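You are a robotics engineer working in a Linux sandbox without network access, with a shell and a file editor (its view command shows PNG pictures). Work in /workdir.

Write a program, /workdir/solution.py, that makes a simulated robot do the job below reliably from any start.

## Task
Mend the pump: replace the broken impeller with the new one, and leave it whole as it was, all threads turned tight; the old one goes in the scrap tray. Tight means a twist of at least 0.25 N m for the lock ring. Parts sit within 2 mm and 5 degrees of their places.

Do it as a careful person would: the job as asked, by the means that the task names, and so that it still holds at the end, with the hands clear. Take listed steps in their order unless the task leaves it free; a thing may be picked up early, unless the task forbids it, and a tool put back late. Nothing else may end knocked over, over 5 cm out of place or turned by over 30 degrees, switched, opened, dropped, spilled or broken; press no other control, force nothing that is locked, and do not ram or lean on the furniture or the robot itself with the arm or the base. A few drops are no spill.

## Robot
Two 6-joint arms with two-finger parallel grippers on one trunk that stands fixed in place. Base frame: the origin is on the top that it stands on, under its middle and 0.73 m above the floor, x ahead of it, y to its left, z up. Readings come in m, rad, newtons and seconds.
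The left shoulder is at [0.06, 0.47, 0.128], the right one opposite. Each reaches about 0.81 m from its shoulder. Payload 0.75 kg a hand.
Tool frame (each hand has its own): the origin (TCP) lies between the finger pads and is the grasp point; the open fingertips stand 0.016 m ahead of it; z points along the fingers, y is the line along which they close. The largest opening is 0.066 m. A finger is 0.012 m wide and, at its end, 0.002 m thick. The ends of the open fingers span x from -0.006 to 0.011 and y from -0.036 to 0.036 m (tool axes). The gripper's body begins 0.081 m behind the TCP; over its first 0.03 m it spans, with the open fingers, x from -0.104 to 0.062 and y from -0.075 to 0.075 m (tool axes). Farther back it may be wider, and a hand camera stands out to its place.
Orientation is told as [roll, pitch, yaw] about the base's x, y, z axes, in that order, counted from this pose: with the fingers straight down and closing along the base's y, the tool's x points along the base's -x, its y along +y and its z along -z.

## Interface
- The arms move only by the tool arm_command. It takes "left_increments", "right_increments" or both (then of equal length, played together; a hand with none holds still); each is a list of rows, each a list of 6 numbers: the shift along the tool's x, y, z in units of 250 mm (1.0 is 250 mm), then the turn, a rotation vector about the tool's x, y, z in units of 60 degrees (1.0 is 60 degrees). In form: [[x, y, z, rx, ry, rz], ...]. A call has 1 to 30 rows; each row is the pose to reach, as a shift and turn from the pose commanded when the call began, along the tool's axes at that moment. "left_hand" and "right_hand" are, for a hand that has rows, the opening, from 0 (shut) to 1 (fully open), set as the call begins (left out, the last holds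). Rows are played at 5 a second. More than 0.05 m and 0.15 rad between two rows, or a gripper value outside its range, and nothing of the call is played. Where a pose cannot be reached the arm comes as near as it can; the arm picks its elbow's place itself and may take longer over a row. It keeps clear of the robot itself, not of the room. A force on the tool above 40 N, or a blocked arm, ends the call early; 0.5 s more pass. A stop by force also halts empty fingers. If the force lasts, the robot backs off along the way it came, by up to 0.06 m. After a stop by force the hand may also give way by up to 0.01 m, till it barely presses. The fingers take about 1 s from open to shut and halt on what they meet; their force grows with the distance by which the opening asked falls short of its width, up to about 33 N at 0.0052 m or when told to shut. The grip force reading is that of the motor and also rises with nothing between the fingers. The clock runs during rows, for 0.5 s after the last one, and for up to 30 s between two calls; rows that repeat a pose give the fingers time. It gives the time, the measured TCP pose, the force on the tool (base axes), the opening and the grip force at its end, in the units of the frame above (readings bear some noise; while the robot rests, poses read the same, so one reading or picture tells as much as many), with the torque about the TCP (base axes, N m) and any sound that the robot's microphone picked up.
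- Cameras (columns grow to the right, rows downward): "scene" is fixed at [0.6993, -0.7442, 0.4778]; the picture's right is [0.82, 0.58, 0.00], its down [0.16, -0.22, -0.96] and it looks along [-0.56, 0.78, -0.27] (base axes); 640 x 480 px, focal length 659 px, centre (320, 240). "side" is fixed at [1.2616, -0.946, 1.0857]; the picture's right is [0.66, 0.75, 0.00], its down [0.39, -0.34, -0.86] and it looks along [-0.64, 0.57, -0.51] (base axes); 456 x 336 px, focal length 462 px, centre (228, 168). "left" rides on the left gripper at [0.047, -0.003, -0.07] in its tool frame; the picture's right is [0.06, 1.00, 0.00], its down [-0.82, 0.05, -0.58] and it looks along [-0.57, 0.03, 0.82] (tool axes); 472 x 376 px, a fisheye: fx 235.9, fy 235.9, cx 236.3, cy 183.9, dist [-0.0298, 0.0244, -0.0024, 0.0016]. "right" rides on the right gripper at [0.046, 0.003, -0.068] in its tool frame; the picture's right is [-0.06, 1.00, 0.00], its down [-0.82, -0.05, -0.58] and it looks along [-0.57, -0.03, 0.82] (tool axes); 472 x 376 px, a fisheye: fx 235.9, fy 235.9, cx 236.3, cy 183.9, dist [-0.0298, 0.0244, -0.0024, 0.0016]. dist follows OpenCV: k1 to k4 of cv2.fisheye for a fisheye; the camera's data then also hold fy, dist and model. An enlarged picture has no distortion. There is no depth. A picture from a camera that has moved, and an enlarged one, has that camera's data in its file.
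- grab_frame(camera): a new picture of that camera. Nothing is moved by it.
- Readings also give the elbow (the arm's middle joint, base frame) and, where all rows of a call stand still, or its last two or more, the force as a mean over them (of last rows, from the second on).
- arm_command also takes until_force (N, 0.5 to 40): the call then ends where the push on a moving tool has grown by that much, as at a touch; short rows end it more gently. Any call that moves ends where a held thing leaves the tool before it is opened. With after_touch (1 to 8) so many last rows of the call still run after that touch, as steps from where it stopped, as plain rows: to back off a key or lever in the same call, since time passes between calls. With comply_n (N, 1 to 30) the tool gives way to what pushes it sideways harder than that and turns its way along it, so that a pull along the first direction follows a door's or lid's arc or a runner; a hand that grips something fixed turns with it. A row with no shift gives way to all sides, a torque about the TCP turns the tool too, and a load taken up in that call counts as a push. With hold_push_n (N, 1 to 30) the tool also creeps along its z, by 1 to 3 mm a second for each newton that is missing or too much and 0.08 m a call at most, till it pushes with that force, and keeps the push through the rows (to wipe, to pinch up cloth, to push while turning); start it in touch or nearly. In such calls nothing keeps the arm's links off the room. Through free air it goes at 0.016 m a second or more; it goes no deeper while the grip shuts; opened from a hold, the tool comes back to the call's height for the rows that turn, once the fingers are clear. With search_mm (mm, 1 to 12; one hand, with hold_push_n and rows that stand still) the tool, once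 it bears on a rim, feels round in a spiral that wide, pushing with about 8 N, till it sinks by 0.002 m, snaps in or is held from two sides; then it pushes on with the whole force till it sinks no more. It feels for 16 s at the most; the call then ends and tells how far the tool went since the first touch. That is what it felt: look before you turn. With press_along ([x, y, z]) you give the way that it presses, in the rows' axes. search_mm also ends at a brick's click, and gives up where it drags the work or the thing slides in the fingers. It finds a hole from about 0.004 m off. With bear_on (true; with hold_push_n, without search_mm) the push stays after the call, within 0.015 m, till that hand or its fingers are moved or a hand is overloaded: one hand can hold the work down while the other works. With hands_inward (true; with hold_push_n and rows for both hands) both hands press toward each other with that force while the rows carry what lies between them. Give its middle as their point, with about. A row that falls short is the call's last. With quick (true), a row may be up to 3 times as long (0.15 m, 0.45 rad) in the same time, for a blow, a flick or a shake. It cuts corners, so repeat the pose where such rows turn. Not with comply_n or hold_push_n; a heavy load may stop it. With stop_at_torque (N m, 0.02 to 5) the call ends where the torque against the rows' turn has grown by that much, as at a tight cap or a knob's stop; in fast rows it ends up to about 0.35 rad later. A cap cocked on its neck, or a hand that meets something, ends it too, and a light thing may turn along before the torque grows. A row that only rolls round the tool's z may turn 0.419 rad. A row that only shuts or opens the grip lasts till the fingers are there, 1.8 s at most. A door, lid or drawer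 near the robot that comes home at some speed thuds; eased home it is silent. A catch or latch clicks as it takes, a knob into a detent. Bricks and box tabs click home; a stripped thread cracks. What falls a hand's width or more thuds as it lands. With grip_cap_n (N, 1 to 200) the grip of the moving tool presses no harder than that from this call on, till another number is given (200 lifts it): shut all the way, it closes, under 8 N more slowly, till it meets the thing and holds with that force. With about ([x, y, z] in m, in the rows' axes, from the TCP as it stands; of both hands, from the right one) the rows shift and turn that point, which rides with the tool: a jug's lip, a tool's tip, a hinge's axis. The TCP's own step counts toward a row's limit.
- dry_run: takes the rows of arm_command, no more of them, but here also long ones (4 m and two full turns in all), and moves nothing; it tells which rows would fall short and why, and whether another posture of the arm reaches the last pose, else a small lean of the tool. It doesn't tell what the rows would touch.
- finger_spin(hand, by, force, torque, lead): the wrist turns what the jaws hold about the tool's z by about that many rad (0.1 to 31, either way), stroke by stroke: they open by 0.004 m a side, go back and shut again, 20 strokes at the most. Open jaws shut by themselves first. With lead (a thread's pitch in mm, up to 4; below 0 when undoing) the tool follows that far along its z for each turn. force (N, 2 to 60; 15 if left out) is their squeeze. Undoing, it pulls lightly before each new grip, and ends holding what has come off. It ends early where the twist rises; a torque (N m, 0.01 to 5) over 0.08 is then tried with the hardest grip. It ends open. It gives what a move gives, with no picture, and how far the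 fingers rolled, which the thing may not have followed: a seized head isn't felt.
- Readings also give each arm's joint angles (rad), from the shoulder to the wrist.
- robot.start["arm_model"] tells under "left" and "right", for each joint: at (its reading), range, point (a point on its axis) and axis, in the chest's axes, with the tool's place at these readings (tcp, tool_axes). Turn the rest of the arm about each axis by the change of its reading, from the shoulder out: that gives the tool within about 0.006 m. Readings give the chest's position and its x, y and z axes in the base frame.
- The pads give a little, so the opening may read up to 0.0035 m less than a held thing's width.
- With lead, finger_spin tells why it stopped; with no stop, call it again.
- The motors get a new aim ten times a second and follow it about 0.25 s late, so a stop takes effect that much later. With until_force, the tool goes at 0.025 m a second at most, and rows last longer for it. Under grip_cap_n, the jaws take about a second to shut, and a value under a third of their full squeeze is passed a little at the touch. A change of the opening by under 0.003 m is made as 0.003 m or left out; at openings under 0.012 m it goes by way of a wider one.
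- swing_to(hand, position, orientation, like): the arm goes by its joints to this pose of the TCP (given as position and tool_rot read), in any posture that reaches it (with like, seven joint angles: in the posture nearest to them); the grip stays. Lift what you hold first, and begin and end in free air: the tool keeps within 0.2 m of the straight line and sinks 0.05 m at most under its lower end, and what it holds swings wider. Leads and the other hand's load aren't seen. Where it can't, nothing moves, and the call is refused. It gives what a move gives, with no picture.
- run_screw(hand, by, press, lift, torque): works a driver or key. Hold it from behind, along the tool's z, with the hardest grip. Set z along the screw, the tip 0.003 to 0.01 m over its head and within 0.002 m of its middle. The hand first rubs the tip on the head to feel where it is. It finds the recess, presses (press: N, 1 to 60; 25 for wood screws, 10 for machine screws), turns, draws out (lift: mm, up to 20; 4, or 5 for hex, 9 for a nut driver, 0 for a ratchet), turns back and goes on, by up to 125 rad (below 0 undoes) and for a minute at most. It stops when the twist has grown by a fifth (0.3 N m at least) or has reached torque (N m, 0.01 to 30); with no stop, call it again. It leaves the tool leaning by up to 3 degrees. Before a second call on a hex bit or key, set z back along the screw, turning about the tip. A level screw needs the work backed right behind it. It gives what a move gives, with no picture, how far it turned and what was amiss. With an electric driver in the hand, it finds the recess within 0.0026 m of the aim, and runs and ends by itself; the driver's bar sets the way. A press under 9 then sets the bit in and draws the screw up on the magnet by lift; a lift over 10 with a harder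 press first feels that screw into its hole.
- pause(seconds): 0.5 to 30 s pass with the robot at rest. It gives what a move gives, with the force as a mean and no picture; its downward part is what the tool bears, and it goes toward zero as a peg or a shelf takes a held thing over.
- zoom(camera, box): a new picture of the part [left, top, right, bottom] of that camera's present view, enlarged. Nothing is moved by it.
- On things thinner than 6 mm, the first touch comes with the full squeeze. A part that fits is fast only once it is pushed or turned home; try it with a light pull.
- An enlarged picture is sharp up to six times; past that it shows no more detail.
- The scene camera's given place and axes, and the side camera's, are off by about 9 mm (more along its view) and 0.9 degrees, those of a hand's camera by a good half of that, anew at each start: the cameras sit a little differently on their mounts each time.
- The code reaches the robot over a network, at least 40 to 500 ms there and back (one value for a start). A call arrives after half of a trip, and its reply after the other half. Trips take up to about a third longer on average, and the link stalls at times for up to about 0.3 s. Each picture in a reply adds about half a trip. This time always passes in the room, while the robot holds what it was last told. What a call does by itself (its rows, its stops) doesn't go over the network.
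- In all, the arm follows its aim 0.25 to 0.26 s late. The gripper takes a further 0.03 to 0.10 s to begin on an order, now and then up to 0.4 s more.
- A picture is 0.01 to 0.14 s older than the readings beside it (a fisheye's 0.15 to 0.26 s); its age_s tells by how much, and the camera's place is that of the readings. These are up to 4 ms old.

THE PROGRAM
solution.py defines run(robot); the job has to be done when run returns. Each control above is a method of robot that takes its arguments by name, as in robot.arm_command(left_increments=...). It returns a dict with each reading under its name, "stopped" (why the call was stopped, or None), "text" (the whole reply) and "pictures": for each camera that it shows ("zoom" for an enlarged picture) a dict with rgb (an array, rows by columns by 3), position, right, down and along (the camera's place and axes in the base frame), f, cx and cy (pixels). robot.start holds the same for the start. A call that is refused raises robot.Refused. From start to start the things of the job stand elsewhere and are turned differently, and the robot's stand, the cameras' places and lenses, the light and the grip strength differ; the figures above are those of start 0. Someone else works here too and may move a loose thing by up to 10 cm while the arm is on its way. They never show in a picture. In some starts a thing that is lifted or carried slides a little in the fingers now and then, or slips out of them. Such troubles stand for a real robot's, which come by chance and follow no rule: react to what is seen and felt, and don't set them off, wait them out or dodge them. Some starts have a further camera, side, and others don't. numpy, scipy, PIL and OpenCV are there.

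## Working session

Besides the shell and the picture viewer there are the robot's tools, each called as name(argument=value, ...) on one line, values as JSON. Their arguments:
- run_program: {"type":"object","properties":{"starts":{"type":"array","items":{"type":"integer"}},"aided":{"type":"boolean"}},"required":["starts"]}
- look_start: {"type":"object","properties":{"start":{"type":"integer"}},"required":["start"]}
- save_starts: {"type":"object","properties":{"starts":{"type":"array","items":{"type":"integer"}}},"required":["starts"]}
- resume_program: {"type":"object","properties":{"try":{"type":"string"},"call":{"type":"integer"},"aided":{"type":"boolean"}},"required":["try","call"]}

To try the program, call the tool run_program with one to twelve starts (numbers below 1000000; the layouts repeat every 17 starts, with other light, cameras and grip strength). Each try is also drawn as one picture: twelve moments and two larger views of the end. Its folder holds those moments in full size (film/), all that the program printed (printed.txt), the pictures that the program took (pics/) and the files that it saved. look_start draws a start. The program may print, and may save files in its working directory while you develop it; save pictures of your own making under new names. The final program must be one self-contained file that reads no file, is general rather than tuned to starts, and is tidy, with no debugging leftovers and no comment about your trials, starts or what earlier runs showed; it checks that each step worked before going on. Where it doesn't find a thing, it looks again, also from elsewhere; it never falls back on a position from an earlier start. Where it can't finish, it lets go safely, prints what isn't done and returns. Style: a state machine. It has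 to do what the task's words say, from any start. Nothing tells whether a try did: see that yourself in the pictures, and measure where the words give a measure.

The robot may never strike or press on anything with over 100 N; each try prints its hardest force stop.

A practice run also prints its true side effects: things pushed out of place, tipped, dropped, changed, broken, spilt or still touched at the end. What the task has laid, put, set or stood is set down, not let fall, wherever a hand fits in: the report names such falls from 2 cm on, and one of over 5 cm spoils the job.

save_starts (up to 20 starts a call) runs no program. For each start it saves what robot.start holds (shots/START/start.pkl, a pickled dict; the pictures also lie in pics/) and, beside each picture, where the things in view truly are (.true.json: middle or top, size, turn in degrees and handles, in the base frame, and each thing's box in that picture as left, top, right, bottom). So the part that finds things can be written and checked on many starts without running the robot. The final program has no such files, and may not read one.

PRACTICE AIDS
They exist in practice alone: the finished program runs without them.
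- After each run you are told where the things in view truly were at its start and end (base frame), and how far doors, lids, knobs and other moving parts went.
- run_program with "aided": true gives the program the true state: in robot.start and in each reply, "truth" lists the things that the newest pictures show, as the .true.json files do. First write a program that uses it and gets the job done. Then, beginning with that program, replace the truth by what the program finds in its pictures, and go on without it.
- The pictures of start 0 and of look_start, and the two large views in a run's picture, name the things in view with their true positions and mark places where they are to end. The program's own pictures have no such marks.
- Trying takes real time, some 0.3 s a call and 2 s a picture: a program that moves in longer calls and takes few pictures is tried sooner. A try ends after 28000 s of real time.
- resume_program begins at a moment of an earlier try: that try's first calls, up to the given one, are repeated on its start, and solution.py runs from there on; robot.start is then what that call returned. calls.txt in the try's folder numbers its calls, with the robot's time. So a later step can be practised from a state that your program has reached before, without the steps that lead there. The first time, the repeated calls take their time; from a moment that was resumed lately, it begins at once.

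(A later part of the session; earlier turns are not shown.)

```bash
cd /workdir && cat src/2_models.py && cat src/3_arm.py
```

```text
# ---------------------------------------------------------------- the things of the job

GREY, CREAM, WHITE, HOLLOW = (100, 93, 84), (205, 184, 152), (240, 230, 205), (105, 94, 77)
BLACK, DARK, SHADE = (50, 47, 41), (40, 36, 31), (50, 42, 30)
COPPER, YELLOW, BROWN = (165, 90, 48), (230, 180, 75), (125, 87, 54)
RED, GREEN, BLUE = (160, 52, 38), (85, 140, 89), (66, 105, 156)

RING_TIGHT, RING_LOOSE, THREAD_PITCH = 67.0, 74.0, 3.0      # heights of the ring's lower edge; rise per turn
PINCH = np.array([3.0, 0.0, 12.0])                          # where the pads meet a thing, in the tool frame


def fingers_model(width):
    solids = []
    for side in (1, -1):
        y = width / 2 - 0.2
        tip = np.array([(-2, y, 16), (8, y, 16), (8, y + 1.6, 16), (-2, y + 1.6, 16)]) * [1, side, 1]
        root = np.array([(-19, y + 5, -28), (17, y + 5, -28), (17, y + 21, -28), (-19, y + 21, -28)]) * [1, side, 1]
        solids += [Block(DARK, tip, root, spacing=2),
                   Block(DARK, root + [0, 0, 0.2], root * [1.6, 1, 1] + [0, 3 * side, -28], traced=False)]
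    return solids


def body_model():
    spout = pose((-np.pi / 2, 0, 0), (0, 0, 57.5))
    solids = [box(GREY, (-55, 55), (-75, 75), (0, 6)), box(WHITE, (36.8, 50.1), (-3.3, 43.1), (6, 6.1)),
              box(STEEL, (-26.4, 26.4), (-72.4, -58), (8, 37.5)), box(STEEL, (-23, 23), (-58, 18), (8, 36), traced=False),
              Tube(CREAM, 25.8, 48.4, 75, 20.1), Tube(CREAM, 7.1, 22, 57.5, T=spout), Tube(CREAM, 8, 50.5, 55.5, T=spout),
              Tube(HOLLOW, 20.05, 50, 74.7, 19.8, traced=False), Tube(HOLLOW, 20, 48.5, 51, traced=False),
              Tube(SHADE, 9.5, 51, 51.1)]
    for side in (np.array([1, 1]), np.array([-1, -1])):
        solids += [box(CREAM, side * (1.2, 39.9), (-57.5, -55.5), (6, 47.3)),
                   box(CREAM, side * (1.2, 39.9), (-31.3, -29.3), (6, 47.3)),
                   box(COPPER, side * (2.2, 39.5), (-55.5, -31.3), (8, 46), traced=False),
                   box(YELLOW, side * (5.2, 36.5), (-45.5, -41.3), (46, 46.3))]
    return solids


def tray_model():
    solids = [box(STEEL, (-78, 78), (-63, 63), (0, 4), traced=False)]
    for side in (np.array([1, 1]), np.array([-1, -1])):
        solids += [box(GREY, side * (77, 80), (-65, 65), (0, 35)), box(GREY, (-80, 80), side * (62, 65), (0, 35))]
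    return solids


BODY = body_model()
SHADOW = [Tube(DARK, 19.75, 51, 74.5, 19.7), Tube(DARK, 19.7, 51.1, 51.2)]      # of a part that is caught in the chamber
PLATE = [Tube(STEEL, 19, 0, 5, traced=False), Tube(STEEL, 24.8, 5, 8), Tube(RED, 24.8, 8, 14, 15.6),
         Tube((110, 42, 31), 15.7, 8, 19.7, 7.6, traced=False), Tube(STEEL, 15.7, 19.7, 20, 7.3),
         Tube(SHADE, 7.5, 8, 19.6, traced=False)]
COVER = [Tube(HOLLOW, 24, 0, 8, traced=False), Tube(CREAM, 12.2, 8, 26.7), Tube(CREAM, 15.2, 26.7, 30),
         Tube(GREEN, 15.2, 30, 42.7), Tube(GREEN, 22, 42.7, 68)]
RING = [Tube(BLACK, 30, 0.5, 30, 19.8)]


class Thing:
    """Something on the bench. Its frame lies at its foot; T is where it was last seen."""

    def __init__(self, name, solids, hull, patch=None, stances=(np.eye(4),)):
        self.name, self.solids, self.T = name, solids, None
        self.hull = hull            # upright cylinders that enclose it: x, y, z of their tops and radius
        self.patch = patch          # colour, size and height of the patch by which it is found
        self.stances = stances      # the ways in which it may stand or lie round that patch

    @property
    def top(self):
        return max(z for _, _, z, _ in self.hull)


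class Part(Thing):
    """A thing that is carried, and that has a seat in the pump."""

    def __init__(self, *args, tips, width, opening, seat, entry, seated=None, carried=None, hang=0.0, centre=PINCH[0],
                 perches=(shift(z=4), shift(z=12), shift(z=24))):
        super().__init__(*args)
        self.tips, self.centre = tips, centre       # height of the fingertips on it; its axis' x in the tool frame
        self.width, self.opening = width, opening   # the fingers' reading when they hold it and when they approach
        self.seat, self.entry = seat, entry         # heights of its foot in the pump: home, and just clear
        self.seated, self.carried = seated or self.solids, carried or self.solids
        self.hang = hang                            # how far it reaches below its foot when it is carried
        self.perches = perches                      # where it may get caught in the pump, as seen from its seat
        self.askew = None                           # in the pump but not home: its pose as seen from its seat
        self.tried = []                             # the arms and grips used since it was last set down

    def in_pump(self):
        """Its pose in the pump's frame."""
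        return shift(z=self.seat) @ (np.eye(4) if self.askew is None else self.askew)

    def grip(self, yaw, lean=0.0):
        """A pose of the hand on it, in its own frame."""
        return shift(z=self.tips + 16 - PINCH[2]) @ pitch(lean) @ spin(yaw) @ DOWN @ shift(-self.centre, 0, -PINCH[2])


def impeller(name, colour):
    lying = [spin(a) @ shift(z=19) @ pitch(1.26) @ shift(z=-34) for a in np.arange(16) * np.pi / 8]
    leaning = [spin(a) @ shift(4, 0, 57.5) @ pitch(0.54) @ shift(z=-31.6) @ spin(-a) for a in np.arange(16) * np.pi / 8]
    return Part(name, [Tube(BLACK, 9, 0, 27.5), Tube(colour, 18, 27.5, 29), Tube(colour, 5.9, 29, 63.2)],
                [(0, 0, 0, 9), (0, 0, 40, 18), (0, 0, 64, 7)], (colour, (16,), 35), [np.eye(4)] + lying,
                tips=50, width=10.5, opening=32, seat=24, entry=57, perches=[shift(z=25)] + leaning,
                seated=[Tube(np.array(colour) * 0.5, 18, 27.5, 29), Tube(np.array(colour) * 0.5, 5.8, 29, 45, traced=False),
                        Tube(colour, 6, 45, 63.2)])


# ---------------------------------------------------------------- arms

JOINTS = [0, 1, 3, 4, 5, 6]                                     # the readings that belong to moving joints
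FRICTION = np.array([3.5, 11.0, 6.0, 3.0, 5.0, 4.0]) / 1000     # how far an aim must lead a joint to move it
STILL = np.array([0.8, 0.8, 1.2, 2.0, 2.0, 4.0]) / 1000         # joint errors that are not worth a move
FULL = 66.0                                                     # the largest opening


class Chain:
    """The kinematics of one arm."""

    def __init__(self, start, side):
        model, chest = start['arm_model'][side], np.array(start['chest position'])
        self.zero, self.limits = np.array(model['at'])[JOINTS], np.array(model['range'])[JOINTS]
        self.points, self.axes = (np.array(model['point'])[JOINTS] + chest) * 1000, unit(np.array(model['axis'])[JOINTS])
        self.tool = pose(Rotation.from_matrix(np.array(model['tool_axes']).T).as_rotvec(),
                         (np.array(model['tcp']) + chest) * 1000)
        self.swing_sign, self.roll_sign = np.sign(self.axes[0, 2]), np.sign(self.axes[5] @ self.tool[:3, 2])

    def links(self, q):
        frames = [np.eye(4)]
        for point, axis, angle in zip(self.points, self.axes, q - self.zero):
            joint = pose(axis * angle)
            joint[:3, 3] = point - joint[:3, :3] @ point
            frames.append(frames[-1] @ joint)
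        return np.array(frames)

    def forward(self, q):
        return self.links(q)[-1] @ self.tool

    def inverse(self, goal, q):
        """The joint angles near q that give this pose, or None."""
        q, weights = np.array(q, float), np.array([1e-3] * 3 + [1] * 3)
        for _ in range(40):
            links = self.links(q)
            T = links[-1] @ self.tool
            miss = np.r_[goal[:3, 3] - T[:3, 3], twist(goal @ inv(T))[3:]] * weights
            if np.abs(miss).max() < 1e-5:
                return q
            axes = np.einsum('nij,nj->ni', links[:6, :3, :3], self.axes)
            points = np.einsum('nij,nj->ni', links[:6, :3, :3], self.points) + links[:6, :3, 3]
            J = (np.c_[np.cross(axes, T[:3, 3] - points), axes] * weights).T
            step = np.linalg.solve(J.T @ J + 1e-6 * np.eye(6), J.T @ miss)
            q += step * min(1.0, 0.4 / np.abs(step).max())
        return None


class Arm:
    """An arm with its gripper and camera. Poses are true ones, as far as its calibration goes."""

    def __init__(self, robot, side):
        self.robot, self.side, self.chain = robot, side, Chain(robot.start, side)
        self.shoulder = self.chain.points[0, :2]
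        self.base, self.bias, self.calibrated = np.eye(4), np.zeros(6), False
        self.load, self.hold = None, None               # the part in the fingers and its pose in the tool frame
        self.read(robot.start)
        self.lens = robot.start['pictures'][side]
        self.told_mount = inv(self.chain.forward(self.q)) @ camera_pose(self.lens)
        self.mount = self.told_mount
        self.slack = np.c_[0 * FRICTION, FRICTION]      # aim minus angle of a moving joint: its middle and half width
        self.forget_aim()

    @property
    def T(self):
        return self.base @ self.chain.forward(self.q + self.bias)

    def read(self, reply):
        T = pose(Rotation.from_euler('xyz', reply[self.side + '_tool_rot']).as_rotvec(),
                 np.array(reply[self.side + '_position']) * 1000) @ DOWN
        self.q = np.array(reply[self.side + '_joint angles'])[JOINTS]
        self.refine(T)
        self.width = reply[self.side + '_width'] * 1000
        self.push = reply[self.side + '_force'][2]
        self.torque = -np.array(reply[self.side + '_moment']) @ T[:3, 2]    # against a roll about the tool's z

    def refine(self, reading):
        """Takes the joint angles from a reading of the tool's pose, which is the finer one."""
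        q = self.chain.inverse(reading, self.q)
        self.q = self.q if q is None else q

    def forget_aim(self):
        self.aim = self.q.copy()
        self.slack[:, 0] = 0
        self.doubt = np.array([np.diag([(1.5 * f) ** 2, (0.25 * f) ** 2]) for f in FRICTION])

    def azimuth(self, place):
        """The yaw that the hand has there with its wrist unturned."""
        return np.arctan2(place[1] - self.shoulder[1], place[0] - self.shoulder[0])

    def solve(self, goal, margin=0.12):
        """The joint readings that give this pose in the arm's usual posture, or None if it is out of reach."""
        goal = inv(self.base) @ goal
        facing = self.azimuth(apply(goal, (0, 0, -200)))
        roll = wrap(facing - heading(goal)) * self.chain.roll_sign
        q = self.chain.inverse(goal, [facing * self.chain.swing_sign, 0.2, 1.5, 0.0, 1.4, roll])
        if q is None:
            return None
        q -= self.bias
        q[5] = wrap(q[5])
        inside = (q > self.chain.limits[:, 0] + margin) & (q < self.chain.limits[:, 1] - margin)
        return q if inside.all() and q[2] > 0.25 + margin and q[4] > 0.1 + margin else None

    def line(self, start, goal, fractions):
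        """Poses along the straight way between two poses; the wrist rolls the way that its range allows."""
        ends = [self.solve(start, 0.0), self.solve(goal, 0.0)]
        if ends[1] is None:
            raise Trouble(f'a pose is out of reach of the {self.side} arm')
        rolls = [self.chain.roll_sign * (self.q if q is None else q)[5] for q in ends]
        first = start @ spin(-rolls[0])
        way = twist(inv(first) @ goal @ spin(-rolls[1]))
        return [first @ pose(way[3:] * s, way[:3] * s) @ spin(rolls[0] + (rolls[1] - rolls[0]) * s) for s in fractions]

    def play(self, aims, **options):
        """Plays joint aims as rows. Tells whether the call stopped for the torque."""
        while len(aims):
            count = max(1, min(30, int(np.cumprod(np.abs(np.array(aims) - self.aim).max(1) < 2.85).sum())))
            start = inv(self.chain.forward(self.aim))
            rows = [(twist(start @ self.chain.forward(q)) / np.repeat([250, np.pi / 3], 3)).tolist() for q in aims[:count]]
            reply = self.robot.arm_command(**{self.side + '_increments': rows}, **options)
            self.read(reply)
            self.aim, aims = aims[count - 1], aims[count:]
            if reply['stopped'] and 'measured' in reply['stopped']:
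                self.aim = self.q.copy()
            elif reply['stopped'] or 'short by' in reply['text']:
                self.forget_aim()
            if self.load and self.width < self.load.width - 5:
                lost, self.load = self.load, None
                lost.T = None
                raise Trouble(f'the {lost.name} slipped out of the fingers')
            if reply['stopped'] and 'stop_at_torque' in options and 'torque' in reply['stopped']:
                return True
            if reply['stopped'] or 'short by' in reply['text']:
                raise Trouble(f'the {self.side} arm was stopped: {reply["stopped"] or "it fell short"}')
        return False

    def go(self, goal, step=25.0, touching=False):
        """Moves straight to a pose, by so many mm a row at most."""
        a, b = self.line(self.T, goal, (0, 0.01))
        way = 100 * twist(inv(a) @ b)
        length = max(np.linalg.norm(way[:3]) / step, np.linalg.norm(way[3:]) / 0.1)
        count = int(np.ceil(length)) + (3 if length > 1 else 1)
        pace = np.minimum(np.minimum(np.arange(1, count + 1) / 2, np.arange(count, 0, -1) ** 1.5 / 7), 1)
        self.trace(self.line(self.T, goal, np.cumsum(pace) / pace.sum()), touching)

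    def trace(self, poses, touching):
        """Moves through poses, leading each joint by its slack. Moves in free air teach the slack."""
        before = self.q.copy()
        middle, half = self.slack.T
        angles, aim = before.copy(), np.clip(self.aim, before + middle - half, before + middle + half)
        q, sides, run, aims = before + self.bias, np.zeros(6), np.zeros(6), []
        for T in poses:
            q = self.chain.inverse(inv(self.base) @ T, q)
            if q is None:
                raise Trouble(f'a way is out of reach of the {self.side} arm')
            change = q - self.bias - angles
            moves = (np.abs(change) > STILL) | (change * sides > 0)
            run = np.where(moves, np.abs(change) + run * (np.sign(change) == sides), run)
            sides = np.where(moves, np.sign(change), sides)
            if not aims:
                aims.append(np.where(moves, angles + middle + sides * half, aim))
            angles = np.where(moves, q - self.bias, angles)
            aim = np.where(moves, angles + middle + sides * half, aim)
            aims.append(aim)
        self.play(aims + [aim])
        if not touching:
            self.learn_slack(sides, run, self.q - before)

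    def learn_slack(self, sides, run, travelled):
        """One step of a Kalman filter for each joint's slack, which drifts with the posture."""
        drift = 0.03 + np.abs(travelled[:5]).max()
        for j in range(6):
            self.doubt[j] += np.diag([0.008 ** 2, (0.4 * FRICTION[j]) ** 2]) * drift
            if run[j] > 2 * STILL[j]:
                h = np.array([1.0, sides[j]])
                gain = self.doubt[j] @ h / (h @ self.doubt[j] @ h + 0.0022 ** 2)
                self.slack[j] += gain * np.clip(self.aim[j] - self.q[j] - h @ self.slack[j], -0.03, 0.03)
                self.slack[j, 1] = np.clip(self.slack[j, 1], 0.3 * FRICTION[j], 2.2 * FRICTION[j])
                self.doubt[j] -= np.outer(gain, h @ self.doubt[j])

    def miss(self, goal, point=PINCH):
        """How far a point of the tool lies from where it would with the tool at the goal, in base axes."""
        return apply(self.T, point) - apply(goal, point)

    def settle(self, goal, point=PINCH, within=0.8, step=6.0):
        """Moves to a pose and corrects till a point of the tool is that near its place, seen from above."""
        for k in range(6):
            self.go(goal, step)
            miss = self.miss(goal, point)
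            if np.linalg.norm(miss * [1, 1, 0.4]) < within + 0.12 * k:
                return

    def roll(self, angle, step, **options):
        """Rolls the wrist alone, clockwise as seen from behind the hand."""
        count = int(np.ceil(abs(angle) / step))
        return self.play([self.aim + np.eye(6)[5] * self.chain.roll_sign * angle * k / count
                          for k in range(1, count + 1)], **options)

    def set_fingers(self, width):
        self.load = None
        for _ in range(3 if abs(self.width - width) > 1 else 0):
            before = self.width
            self.play([self.aim] * 2, **{self.side + '_hand': width / FULL})
            if abs(self.width - width) < 2.5 or abs(self.width - before) < 0.5:
                return

    def picture_pose(self, picture):
        self.refine(camera_pose(picture) @ inv(self.told_mount))
        return self.T @ self.mount

    def look(self, point, half=120):
        """An enlarged picture of the surroundings of a point."""
        size = np.array(self.lens['rgb'].shape[1::-1])
        u, v = np.clip(fisheye(self.lens, apply(inv(self.T @ self.mount), point)), half, size - half).astype(int).tolist()
        picture = self.robot.zoom(camera=self.side, box=[u - half, v - half, u + half, v + half])['pictures']['zoom']
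        return View(picture, self.picture_pose(picture))

    def look_wide(self):
        picture = self.robot.grab_frame(camera=self.side)['pictures'][self.side]
        return Wide(picture, self.picture_pose(picture), self.solids())

    def solids(self, loaded=True):
        """The fingers and what they hold."""
        load = moved(self.load.carried, self.hold) if loaded and self.load else []
        return moved(fingers_model(self.width) + load, self.T)

    def spheres(self, width, load=None):
        """Balls (x, y, z, radius) in the tool frame that enclose the hand and what it holds."""
        balls = [(0, y, -80, 25) for y in (-55, -28, 0, 28, 55)] + [(0, 0, z, 42) for z in (-120, -160, -200)]
        balls += [(-45, 0, -105, 35), (-80, 0, -105, 35), (45, 0, -85, 28)]
        balls += [(x, side * (width / 2 + y), z, r) for side in (1, -1)
                  for x, y, z, r in ((3, 2, 9, 7), (1, 6, -6, 12), (0, 12, -28, 19), (0, 14, -52, 26))]
        if load:
            r = max(cylinder[3] for cylinder in load.hull)
            balls += [(*apply(self.hold, (0.6 * r * np.cos(a), 0.6 * r * np.sin(a), 0.3 * r - load.hang)), 0.45 * r)
                      for a in np.arange(6) * np.pi / 3]
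        return np.array(balls)

    def align_camera(self):
        """Finds how the camera sits on the hand from where it shows the fingertips. Tells whether that worked."""
        view, fingers = self.look(apply(self.T, (3, 0, 12))), fingers_model(self.width)
        guesses = sorted((slide(view, fingers, shift(*depth * view.T[:3, 2]) @ self.T, [], 14) for depth in range(-30, 31, 4)),
                         key=lambda guess: -guess[1])
        seen, share = max((fit(view, fingers, T, [], self.T, (9, 9, 9, 0.01, 0.01, 0.01), self.T, (12, 8, 5, 3, 2))
                           for T, _ in guesses[:4]), key=lambda f: f[1])
        if share > 0.88:
            self.mount = inv(seen) @ self.T @ self.mount
        return share > 0.88

    def calibrate(self, sightings):
        """Fits the joints' offsets and the camera's seat so that all sightings (joint readings, pump in the tool
        frame) show one pump standing upright on the bench. Gives its pose and the usual error in mm."""
        def unpack(x):
            return (x[:6], shift(z=16) @ pose(x[6:9], x[9:12]) @ shift(z=-16), shift(*x[12:14]) @ spin(x[14]))

        def misses(x):
            bias, seat, pump = unpack(x)
            return np.array([twist(inv(pump @ shift(z=80)) @ self.chain.forward(q + bias) @ seat @ seen @ shift(z=80))
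                             for q, seen in sightings]) * [1, 1, 1, 80, 80, 80]

        first = self.chain.forward(sightings[0][0]) @ sightings[0][1]
        spread = np.repeat([0.05, 0.05, 0.01, 0.7], 3)
        x = least_squares(lambda x: np.r_[misses(x).ravel() / 0.7, x[:12] / spread],
                          np.r_[np.zeros(12), first[:2, 3], heading(first)], loss='soft_l1', f_scale=2.0,
                          x_scale=np.r_[spread, 10, 10, 0.05]).x
        self.bias, seat, pump = unpack(x)
        self.mount = seat @ self.mount
        return pump, float(np.median(np.linalg.norm(misses(x), axis=1)))
```

```bash
cd /workdir && cat src/4_bench.py
```

```text
# ---------------------------------------------------------------- seeing, moving and carrying

TRUNK = [(0, 0, 50, 52), (0, 0, 90, 42)] + [(-0.22 * (z - 75), 0, z, 24) for z in range(120, 480, 30)]
LOOKOUTS = [(170, 70), (170, 200), (150, 330), (290, 160), (30, 260)]      # on an arm's own side
PROVEN = 0.5                                                               # share of an outline that proves a thing
SEATED = 2.6                                                               # a part that rests lower is in its seat
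ON_THREAD = 9.0                                                            # a lower cover has its ring on the thread


def upright(T):
    """The pose of something that stands on the bench, with its axis kept where it is at the working height."""
    return shift(*apply(T, (0, 0, 75))[:2]) @ spin(heading(T))


def levelled(T):
    """The same place and axis, spun so that y is level and x points downhill."""
    axis = T[:3, 2]
    return shift(*T[:3, 3]) @ spin(np.arctan2(axis[1], axis[0])) @ pitch(tilt(T))


class Bench:
    """What is known of the things on the bench, and the skills that look at them and carry them."""

    def __init__(self, robot):
        self.arms = [Arm(robot, 'left'), Arm(robot, 'right')]
        self.pump = Thing('pump', None, None)
        self.tray = Thing('scrap tray', tray_model(), [(x, y, 35, 50) for x in (-40, 40) for y in (-25, 25)],
                          (STEEL, (80, 65), 30))
        self.old, self.new = impeller('old impeller', BROWN), impeller('new impeller', BLUE)
        self.plate = Part('wear plate', PLATE, [(0, 0, 20, 25)], (RED, (24,), 14),
                          tips=15.3, width=30, opening=44, seat=70, entry=92)
        self.cover = Part('cover', COVER + RING, [(0, 0, 30, 30), (0, 0, 68, 22)], (GREEN, (22,), 62),
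                          tips=47, width=42.8, opening=FULL, seat=84, entry=106,
                          seated=COVER, carried=COVER + raised(RING, -17), hang=17)
        self.ring = Part('lock ring', RING, [(0, 0, 30, 30)], tips=10, width=58.5, opening=FULL, seat=RING_TIGHT,
                         entry=106, carried=RING + raised(COVER, -12.7), hang=13, centre=0.0,
                         perches=[shift(z=z) for z in (-7, 4, 12, 24)])
        self.things = [self.pump, self.tray, self.old, self.new, self.plate, self.cover, self.ring]
        self.inside = []
        self.assemble([self.old, self.plate, self.cover, self.ring])
        self.bare = np.zeros(GRID.shape[:2], bool)      # where the bench was seen to be empty

    def assemble(self, parts):
        """Notes which parts are in the pump."""
        for part in self.inside:
            if part not in parts:
                part.T = part.askew = None
        self.inside = parts
        self.pump.solids = BODY + [solid for part in parts for solid in moved(part.seated, part.in_pump())]
        self.pump.hull = [(-18, -48, 48, 30), (18, -48, 48, 30), (0, 42, 66, 18), (0, 0, 75, 27)]
        self.pump.hull += [(*apply(part.in_pump(), top), r) for part in parts for *top, r in part.hull]

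    def with_ring(self, part):
        """The lock ring is captive on the cover."""
        return [part, self.ring] if part is self.cover else [part]

    def without(self, part):
        return [other for other in self.inside if other not in self.with_ring(part)]

    def standing(self, *but):
        """The things whose place on the bench is known."""
        absent = [*but, *self.inside, *(arm.load for arm in self.arms)]
        return [thing for thing in self.things if thing.T is not None and thing not in absent]

    def scenery(self, arm, *but):
        """All the solids that the arm's camera may see."""
        return arm.solids(arm.load not in but) + [s for thing in self.standing(*but) for s in moved(thing.solids, thing.T)]

    # -- moving

    def clearance(self, T, balls, *but):
        """The room between the hand at this pose and everything else."""
        posts = np.array(TRUNK + [(*apply(thing.T, top), r) for thing in self.standing(*but) for *top, r in thing.hull]
                         + [(*arm.shoulder, 450, 70) for arm in self.arms])
        centres = apply(T, balls[:, :3])
        beside = np.linalg.norm(centres[:, None, :2] - posts[:, :2], axis=2) - posts[:, 3]
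        gaps = np.hypot(np.maximum(beside, 0), np.maximum(centres[:, None, 2] - posts[:, 2], 0)).min(1)
        return (np.minimum(gaps, centres[:, 2] + 8) - balls[:, 3]).min()

    def ease(self, arm, T, width, *but, rise=70):
        """How good a pose is for work; minus infinity if the arm cannot be there and above it."""
        balls = arm.spheres(width)
        room = min(self.clearance(shift(z=z) @ T, balls, *but) for z in (0, rise))
        q = arm.solve(T) if room > 3 else None
        if q is None or arm.solve(shift(z=rise) @ T) is None:
            return -np.inf
        return min(room, 25) - 4 * abs(q[5]) - 6 * abs(q[3]) - 10 * max(0.0, 0.8 - q[2])

    def ways(self, arm, goal):
        """Ways to a pose that go up, across and down, the low ones first. They leave out their upright ends."""
        def climb(T, height):
            """Straight up as far as the arm reaches, and then in toward its shoulder."""
            rises = [shift(z=z) @ T for z in np.linspace(max(0.0, height - T[2, 3]), 0, 9)]
            top = next((U for U in rises if arm.solve(U) is not None), T)
            if top is rises[0] or height <= T[2, 3]:
                return [top]
            drawn = (shift(*d * unit(arm.shoulder - T[:2, 3])) @ rises[0] for d in (20, 45, 70, 100))
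            return next(([top, U] for U in drawn if arm.solve(U) is not None), None)

        lowest = 235 if self.pump.T is None else min(arm.T[2, 3], goal[2, 3])
        for height in np.arange(lowest, 330, 12):
            up, down = climb(arm.T, height), climb(goal, height)
            if up is None or down is None or arm.solve(goal) is None:
                return
            yield up + down[::-1]
            middle = arm.line(up[-1], down[-1], [0.5])[0]
            for post in ((0, 0), arm.shoulder):
                detour = shift(*70 * unit(middle[:2, 3] - post)) @ middle
                if arm.solve(detour) is not None:
                    yield up + [detour] + down[::-1]

    def travel(self, arm, goal):
        """Goes to a pose by the lowest way that has room to spare, else by the roomiest."""
        balls, best = arm.spheres(arm.width, arm.load), (-np.inf, None)
        for way in self.ways(arm, goal):
            room = min(self.clearance(T, balls) for leg in zip(way, way[1:]) for T in arm.line(*leg, np.linspace(0, 1, 20)))
            if room > best[0] + 0.5:
                best = room, way
            if room > (12 if arm.calibrated else 25):
                break
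        room, way = best
        if way is None or room < min(0.0, self.clearance(way[0], balls) - 1) or room < -6:
            raise Trouble(f'the {arm.side} arm finds no free way')
        poses = [arm.T, *way, goal]
        for before, T in zip(poses, poses[1:]):
            if not np.allclose(before, T, atol=0.01):
                arm.go(T, 15 if arm.load else 28)

    def park(self, arm):
        place = arm.shoulder * [1, 0.85] + [200, 0]
        if np.linalg.norm(arm.T[:2, 3] - place) > 30:
            self.travel(arm, shift(*place, 255) @ spin(arm.azimuth(place)) @ DOWN)

    def use(self, arm):
        """Gets the other arm out of this one's way."""
        for other in self.arms:
            if other is not arm:
                self.park(other)
        return arm

    def hover(self, arm, point, height):
        """Brings the hand over a point, or as near as the arm reaches with room to spare. Tells whether it could."""
        facing, balls = arm.azimuth(point), arm.spheres(arm.width, arm.load)
        for back in (20, 55, 90, 125, -15, -50):
            for turn in (0, 0.6, -0.6, 1.2, -1.2):
                T = shift(*point[:2], height) @ spin(facing) @ shift(-back) @ spin(turn) @ DOWN
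                if self.clearance(T, balls) > 27 and arm.solve(T) is not None:
                    self.travel(arm, T)
                    return True
        return False

    # -- seeing

    def nearest_arm(self, point):
        return min(self.arms, key=lambda arm: np.linalg.norm(point[:2] - arm.shoulder))

    def see_pump(self, arm, view, spread=3.0, solids=None):
        """Measures the pump in a view, by all its solids or by some. Tells whether it showed."""
        prior, solids, others = upright(self.pump.T), solids or self.pump.solids, self.scenery(arm, self.pump)
        if arm.calibrated:
            T, share = measure(view, solids, prior, others, (spread, spread, 1.5, 0.01, 0.01, spread / 60),
                               shift(*apply(prior, (0, 0, 75))), 0.62)
        else:
            T, share = measure_leaning(view, solids, prior, others, shift(*apply(prior, (0, 0, self.pump.top - 12))))
        if share > PROVEN - 0.08:
            self.pump.T = T
        return share > PROVEN - 0.08

    def see(self, arm, view, thing, spread):
        """Measures a thing on the bench in a view. Tells whether it showed."""
        if thing is self.pump:
            return self.see_pump(arm, view, spread)
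        lying = tilt(thing.T) > 0.6
        lean = 0.04 if lying else 0.012
        T, share = measure(view, thing.solids, thing.T, self.scenery(arm, thing),
                           (spread, spread, min(spread, 5), lean, lean, spread / 50), shift(*apply(thing.T, (0, 0, 25))))
        if share > PROVEN:
            thing.T = T
        return share > PROVEN

    def watch(self, arm, thing, spread):
        """Looks at a thing where it ought to be and follows it; it counts as lost if it is not there."""
        thing = self.pump if thing in self.inside else thing
        point = apply(thing.T, (0, 0, 45 if thing is self.pump else 20))
        if not any(self.see(arm, arm.look(point), thing, s) for s in (spread, 12.0)):
            thing.T = None
            raise Trouble(f'the {thing.name} is not where it was')

    def see_load(self, arm, view):
        """Measures how the part sits in the fingers; it mostly turns about the line between the pads."""
        for spread in ((1.5, 0.5, 2.0, 0.025, 0.08, 0.01), (5, 0.5, 6, 0.03, 0.25, 0.01)):
            T, share = measure(view, arm.load.carried, arm.T @ arm.hold, self.scenery(arm, arm.load), spread,
                               arm.T @ shift(*PINCH))
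            if share > PROVEN:
                arm.hold = inv(arm.T) @ T
                return

    def spot(self, arm, thing, least=0.15):
        """The patches of a thing's colour in a new wide picture, the best first, but for those on other things."""
        margin = 50 * (thing is self.tray)
        return [T for T in arm.look_wide().patches(*thing.patch, least)
                if all(np.linalg.norm(T[:2, 3] - apply(other.T, top)[:2]) > 0.8 * r + margin
                       for other in self.standing(self.tray, thing) for *top, r in other.hull)]

    def identify(self, arm, thing, place):
        """Tells whether a patch of colour at this place is the thing, and notes its pose."""
        big, height = thing in (self.pump, self.tray), thing.patch[2]
        if not self.hover(arm, place, 215 if big else 150):
            return False
        patch = next((T for T in self.spot(arm, thing, 0.33 if thing is self.tray and not arm.load else 0.15)
                      if np.linalg.norm(T[:2, 3] - place) < (120 if thing is self.tray else 60)), None)
        if patch is None:
            return False
        if thing is self.tray:
            thing.T = patch
            return True
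        view, others = arm.look(apply(patch, (0, 0, min(height, 60)))), self.scenery(arm, thing)
        guesses = sorted((slide(view, thing.solids, shift(*patch[:2, 3]) @ stance, others, 35 if big else 22)
                          for stance in thing.stances), key=lambda guess: -guess[1])
        if arm.calibrated:
            fits = [measure(view, thing.solids, T, others, (8, 8, 10, 0.02, 0.02, 0.2), shift(*apply(T, (0, 0, height / 2))))
                    for T, _ in guesses[:4]]
        else:
            fits = [measure_leaning(view, thing.solids, T, others, shift(*apply(T, (0, 0, height)))) for T, _ in guesses[:4]]
        T, share = max(fits, key=lambda f: f[1])
        if share > PROVEN + 0.05:
            thing.T = T
        return share > PROVEN + 0.05

    def find(self, thing, near):
        """Looks for a thing from one lookout after another, the ones near a likely place first."""
        thing.T = None
        lookouts = [(arm, np.array([x, y * np.sign(arm.shoulder[1])])) for arm in self.arms for x, y in LOOKOUTS]
        first = self.nearest_arm(np.array(near))
        lookouts.sort(key=lambda item: np.linalg.norm(item[1] - near[:2]) + 120 * (item[0] is not first))
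        for arm, lookout in lookouts:
            self.use(arm)
            if self.pump.T is not None:
                self.calibrate(arm)
            self.hover(arm, lookout, 250)
            for place in [T[:2, 3] for T in self.spot(arm, thing)[:3]]:
                if np.hypot(*place) > 55 and 130 < np.linalg.norm(place - arm.shoulder) < 600:
                    if self.identify(arm, thing, place):
                        return arm
        raise Trouble(f'the {thing.name} is nowhere to be seen')

    def check_tray(self, arm):
        if not self.identify(arm, self.tray, self.tray.T[:2, 3]):
            self.tray.T = None
            raise Trouble('the scrap tray is not where it was')

    def calibrate(self, arm):
        """Looks at the pump from several poses to learn how the arm's true pose differs from its readings."""
        if arm.calibrated:
            return
        self.use(arm)
        known, top = self.pump.T, self.pump.top
        shared = any(other.calibrated for other in self.arms)
        facing, sightings = arm.azimuth(known[:2, 3]), []
        side = np.sign(arm.shoulder[1])
        for back, across, above, turn, lean in ((45, 0, 75, 0, 0), (0, 0, 50, 0, 0), (0, 0, 50, 1.5, 0), (30, 0, 50, -0.6, 0),
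                                                (20, 0, 55, 0, 0.3), (40, 80, 50, 0, 0), (115, 30, 5, 0, 0)):
            T = (shift(*self.pump.T[:2, 3], top + above) @ spin(facing) @ shift(-back, across * side)
                 @ spin(turn * side) @ pitch(-lean) @ DOWN)
            if arm.solve(T) is None or self.clearance(T, arm.spheres(arm.width)) < 26:
                continue
            self.travel(arm, T)
            if self.see_pump(arm, arm.look(apply(self.pump.T, (0, 0, 50)))):
                sightings.append((arm.q.copy(), inv(arm.T) @ self.pump.T))
        if len(sightings) < 3:
            self.pump.T = None
            raise Trouble(f'the {arm.side} arm saw the pump too seldom to calibrate itself')
        before = arm.mount
        self.pump.T, error = arm.calibrate(sightings)
        if error > 3.5:
            arm.bias, arm.mount, self.pump.T = np.zeros(6), before, known
            raise Trouble(f'the views of the {arm.side} arm do not agree')
        if shared:
            arm.base, self.pump.T = upright(known) @ inv(self.pump.T), upright(known)
        arm.calibrated = True

    def map_bench(self, arm):
        """Finds out where the bench is empty on an arm's side."""
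        self.bare[:] = False
        for x, y in ((220, 115), (210, 225), (220, 335)):
            self.hover(arm, np.array([x, y * np.sign(arm.shoulder[1])]), 250)
            self.bare |= arm.look_wide().bare_bench()

    def free_places(self, near):
        """Empty places on the bench that leave a part and the fingers room, the best first."""
        bare = cv2.morphologyEx(self.bare.astype(np.uint8), cv2.MORPH_CLOSE, np.ones((3, 3)))
        room = cv2.distanceTransform(np.pad(bare, 1), cv2.DIST_L2, 5)[1:-1, 1:-1] * CELL
        for thing in self.standing():
            for *top, r in thing.hull:
                room = np.minimum(room, np.linalg.norm(GRID - apply(thing.T, top)[:2], axis=2) - r - 12)
        places, room = GRID[::4, ::4][room[::4, ::4] > 37], room[::4, ::4][room[::4, ::4] > 37]
        cost = np.linalg.norm(places - near, axis=1) - 6 * np.minimum(room, 58)
        return [shift(*place) for place in places[np.argsort(cost)]]

    # -- carrying

    def pose_of(self, part):
        return self.pump.T @ part.in_pump() if part in self.inside else part.T

    def plan(self, part, goal, base=None, arms=None):
        """The best way to bring a part to a pose on `base`: its merit, arm, grip and the part's pose at the end."""
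        T, yaws = self.pose_of(part), np.arange(24) * np.pi / 12
        if tilt(T) > 0.3:
            downhill = inv(T) @ levelled(T)
            grips = [downhill @ part.grip(yaw, -share * tilt(T)) for yaw in (0, np.pi) for share in (0.5, 0.36, 0.64)]
        else:
            grips, yaws = [part.grip(yaw) for yaw in yaws], [heading(T) - heading(goal)]
        source, best = self.pump if part in self.inside else part, (-np.inf, None, None, None)
        for arm in arms or self.arms:
            for grip in grips:
                repeats = sum((1 + np.allclose(used, grip, atol=1.0)) for other, used in part.tried[1:] if other is arm)
                start = self.ease(arm, T @ grip, part.opening, source) + 10 * arm.calibrated - 6 * repeats
                for yaw in yaws if start > -np.inf else ():
                    merit = start + self.ease(arm, goal @ spin(yaw) @ grip, part.opening, part, base)
                    best = max(best, (merit, arm, grip, goal @ spin(yaw)), key=lambda way: way[0])
        return best

    def pick(self, arm, part, grip):
        """Takes a part, looking at it again on the way down, and lifts it clear."""
        def hand(depth):
            return self.pose_of(part) @ grip @ shift(z=depth)

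        part.tried.append((arm, grip))
        arm.set_fingers(part.opening)
        free = part.top - part.tips
        self.travel(arm, hand(-free - 40))
        self.watch(arm, part, 6)
        arm.go(hand(-free - 8), 12)
        self.watch(arm, part, 3)
        arm.settle(hand(-free - 4), within=1.5)
        for _ in range(4):
            arm.go(hand(0), 5)
            self.watch(arm, part, 1.5)
            if np.linalg.norm(arm.miss(hand(0))) > 1.0:
                arm.settle(hand(0), step=3)
            miss = arm.miss(hand(0))
            if np.linalg.norm(miss[:2]) < 1.6 and abs(miss[2]) < (1.1 if part is self.plate else 3):
                break
            arm.go(hand(-4), 3)
        self.close_on(arm, part)
        rise = part.entry - part.seat + 6 if part in self.inside else part.hang + 22
        self.assemble(self.without(part))
        arm.go(shift(z=rise) @ arm.T, 4, touching=True)
        self.see_load(arm, arm.look(apply(arm.T, PINCH)))

    def close_on(self, arm, part):
        arm.set_fingers(0)
        if abs(arm.width - part.width) > 3.5:
            if part is not self.ring:
                self.assemble(self.without(part))
                part.T = None
            raise Trouble(f'the fingers did not get hold of the {part.name}')
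        hold = inv(arm.T) @ self.pose_of(part)
        arm.load, arm.hold = part, shift(y=-apply(hold, (0, 0, part.tips + 4))[1]) @ hold

    def lower(self, arm, goal, height):
        """Lowers the part in the fingers toward a pose till it bears on something. Gives its height over it then."""
        z = height
        while height > 0.4 and z > -9:
            z, before = max(z - 4.5, min(z - 2.5, -1)), height
            arm.go(goal @ shift(z=z) @ inv(arm.hold), 2.3, touching=True)
            height = (inv(goal) @ arm.T @ arm.hold)[2, 3]
            if before - height < 1.0 and height - z > 4 or height < 2 and arm.push > 15:
                break
        return height

    def stir(self, arm, goal, height, radius):
        """Slides the part round a spiral under a light push, so that it drops in if it is caught on a rim."""
        arm.trace([goal @ spin(0.55 * k) @ shift(radius * min(1, k / 10, (27 - k) / 3), 0, height - 2.5) @ spin(-0.55 * k)
                   @ inv(arm.hold) for k in range(28)], touching=True)
        return (inv(goal) @ arm.T @ arm.hold)[2, 3]

    def sink(self, arm, goal, height):
        """Lowers the part in the fingers into its seat, feeling for the way. Gives the height at which it rests."""
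        rest = self.lower(arm, goal, height)
        for radius in (2.0, 3.0, 4.0):
            if rest < (0.6 if radius == 2 else SEATED):
                break
            before, rest = rest, self.stir(arm, goal, rest, radius)
            if before - rest > 1.2:
                rest = self.lower(arm, goal, rest)
        return rest

    def put(self, arm, goal, base=None):
        """Sets the part in the fingers down at a pose on `base` (the pump, the tray or the bare bench)."""
        part, frame = arm.load, np.eye(4) if base is None else base.T
        place = inv(frame) @ goal

        def target():
            return (frame if base is None else base.T) @ place

        def hand(height):
            return target() @ shift(z=height) @ inv(arm.hold)

        def look():
            view = arm.look(apply(arm.T, PINCH + [0, 0, 25]))
            self.see_load(arm, view)
            if base is self.pump and not self.see(arm, view, base, 3):
                self.watch(arm, base, 8)

        if base is self.tray:
            self.check_tray(arm)
        height = part.entry - part.seat if base is self.pump else part.hang + 7
        self.travel(arm, hand(height + (40 if base is self.tray else 14)))
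        look()
        for _ in range(3):
            arm.go(hand(height), 6)
            if base is self.pump:
                look()
                arm.settle(hand(height), apply(arm.hold, (0, 0, 0)), step=3)
            rest = (self.sink if base is self.pump else self.lower)(arm, target(), height)
            if rest < (4.5 if base is not self.pump else ON_THREAD if part is self.cover else SEATED):
                return self.release(arm)
            height = min(height, rest + 6)
        raise Trouble(f'the {part.name} does not go down to its place')

    def release(self, arm):
        """Takes the push off the part, lets go of it and draws the fingers back."""
        part = arm.load
        part.T, part.tried = arm.T @ arm.hold, []
        arm.go(shift(z=0.5) @ arm.T, touching=True)
        arm.set_fingers(part.width + 7 if part is self.plate else part.opening)
        free = (self.cover if part is self.ring else part).top - part.tips
        arm.go(shift(*(free + 15) * part.T[:3, 2]) @ arm.T, 8)
        arm.set_fingers(part.opening)

    def set_aside(self, arm):
        """Stands the part in the fingers on an empty place of the bench, and sees that it stands there."""
        part = arm.load
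        turned = spin(heading(arm.T @ arm.hold))
        for place in self.free_places(arm.T[:2, 3]):
            if self.ease(arm, place @ turned @ inv(arm.hold), part.opening, part, rise=110) > 0:
                self.put(arm, place @ turned)
                part.T = shift(*part.T[:2, 3]) @ turned
                if part is self.ring:
                    part, self.cover.T, self.ring.T = self.cover, part.T, None
                return self.watch(arm, part, 3)
        raise Trouble(f'there is no empty place for the {part.name}')

    def carry(self, part, base, height):
        """Brings a part into the pump or the tray; by way of the bench if no arm reaches both ends."""
        for _ in range(3):
            merit, arm, grip, goal = self.plan(part, base.T @ shift(z=height), base)
            if arm is None:
                self.pass_over(part, base)
            elif not arm.calibrated:
                self.calibrate(arm)
            else:
                self.pick(self.use(arm), part, grip)
                self.put(arm, goal, base)
                return arm
        raise Trouble(f'no arm can bring the {part.name} to the {base.name}')

    def pass_over(self, part, base):
        """Stands a part where the arm that is nearer to `base` reaches it."""
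        taker = self.nearest_arm(base.T[:3, 3])
        self.calibrate(self.use(taker))
        self.map_bench(taker)
        for place in self.free_places(base.T[:2, 3]):
            if self.ease(taker, place @ part.grip(taker.azimuth(place[:2, 3])), part.opening, part) > 0:
                merit, arm, grip, goal = self.plan(part, place)
                if arm is not None:
                    self.calibrate(self.use(arm))
                    self.pick(arm, part, grip)
                    self.put(arm, goal)
                    return self.watch(arm, part, 4)
        raise Trouble(f'the {part.name} is out of reach')
```

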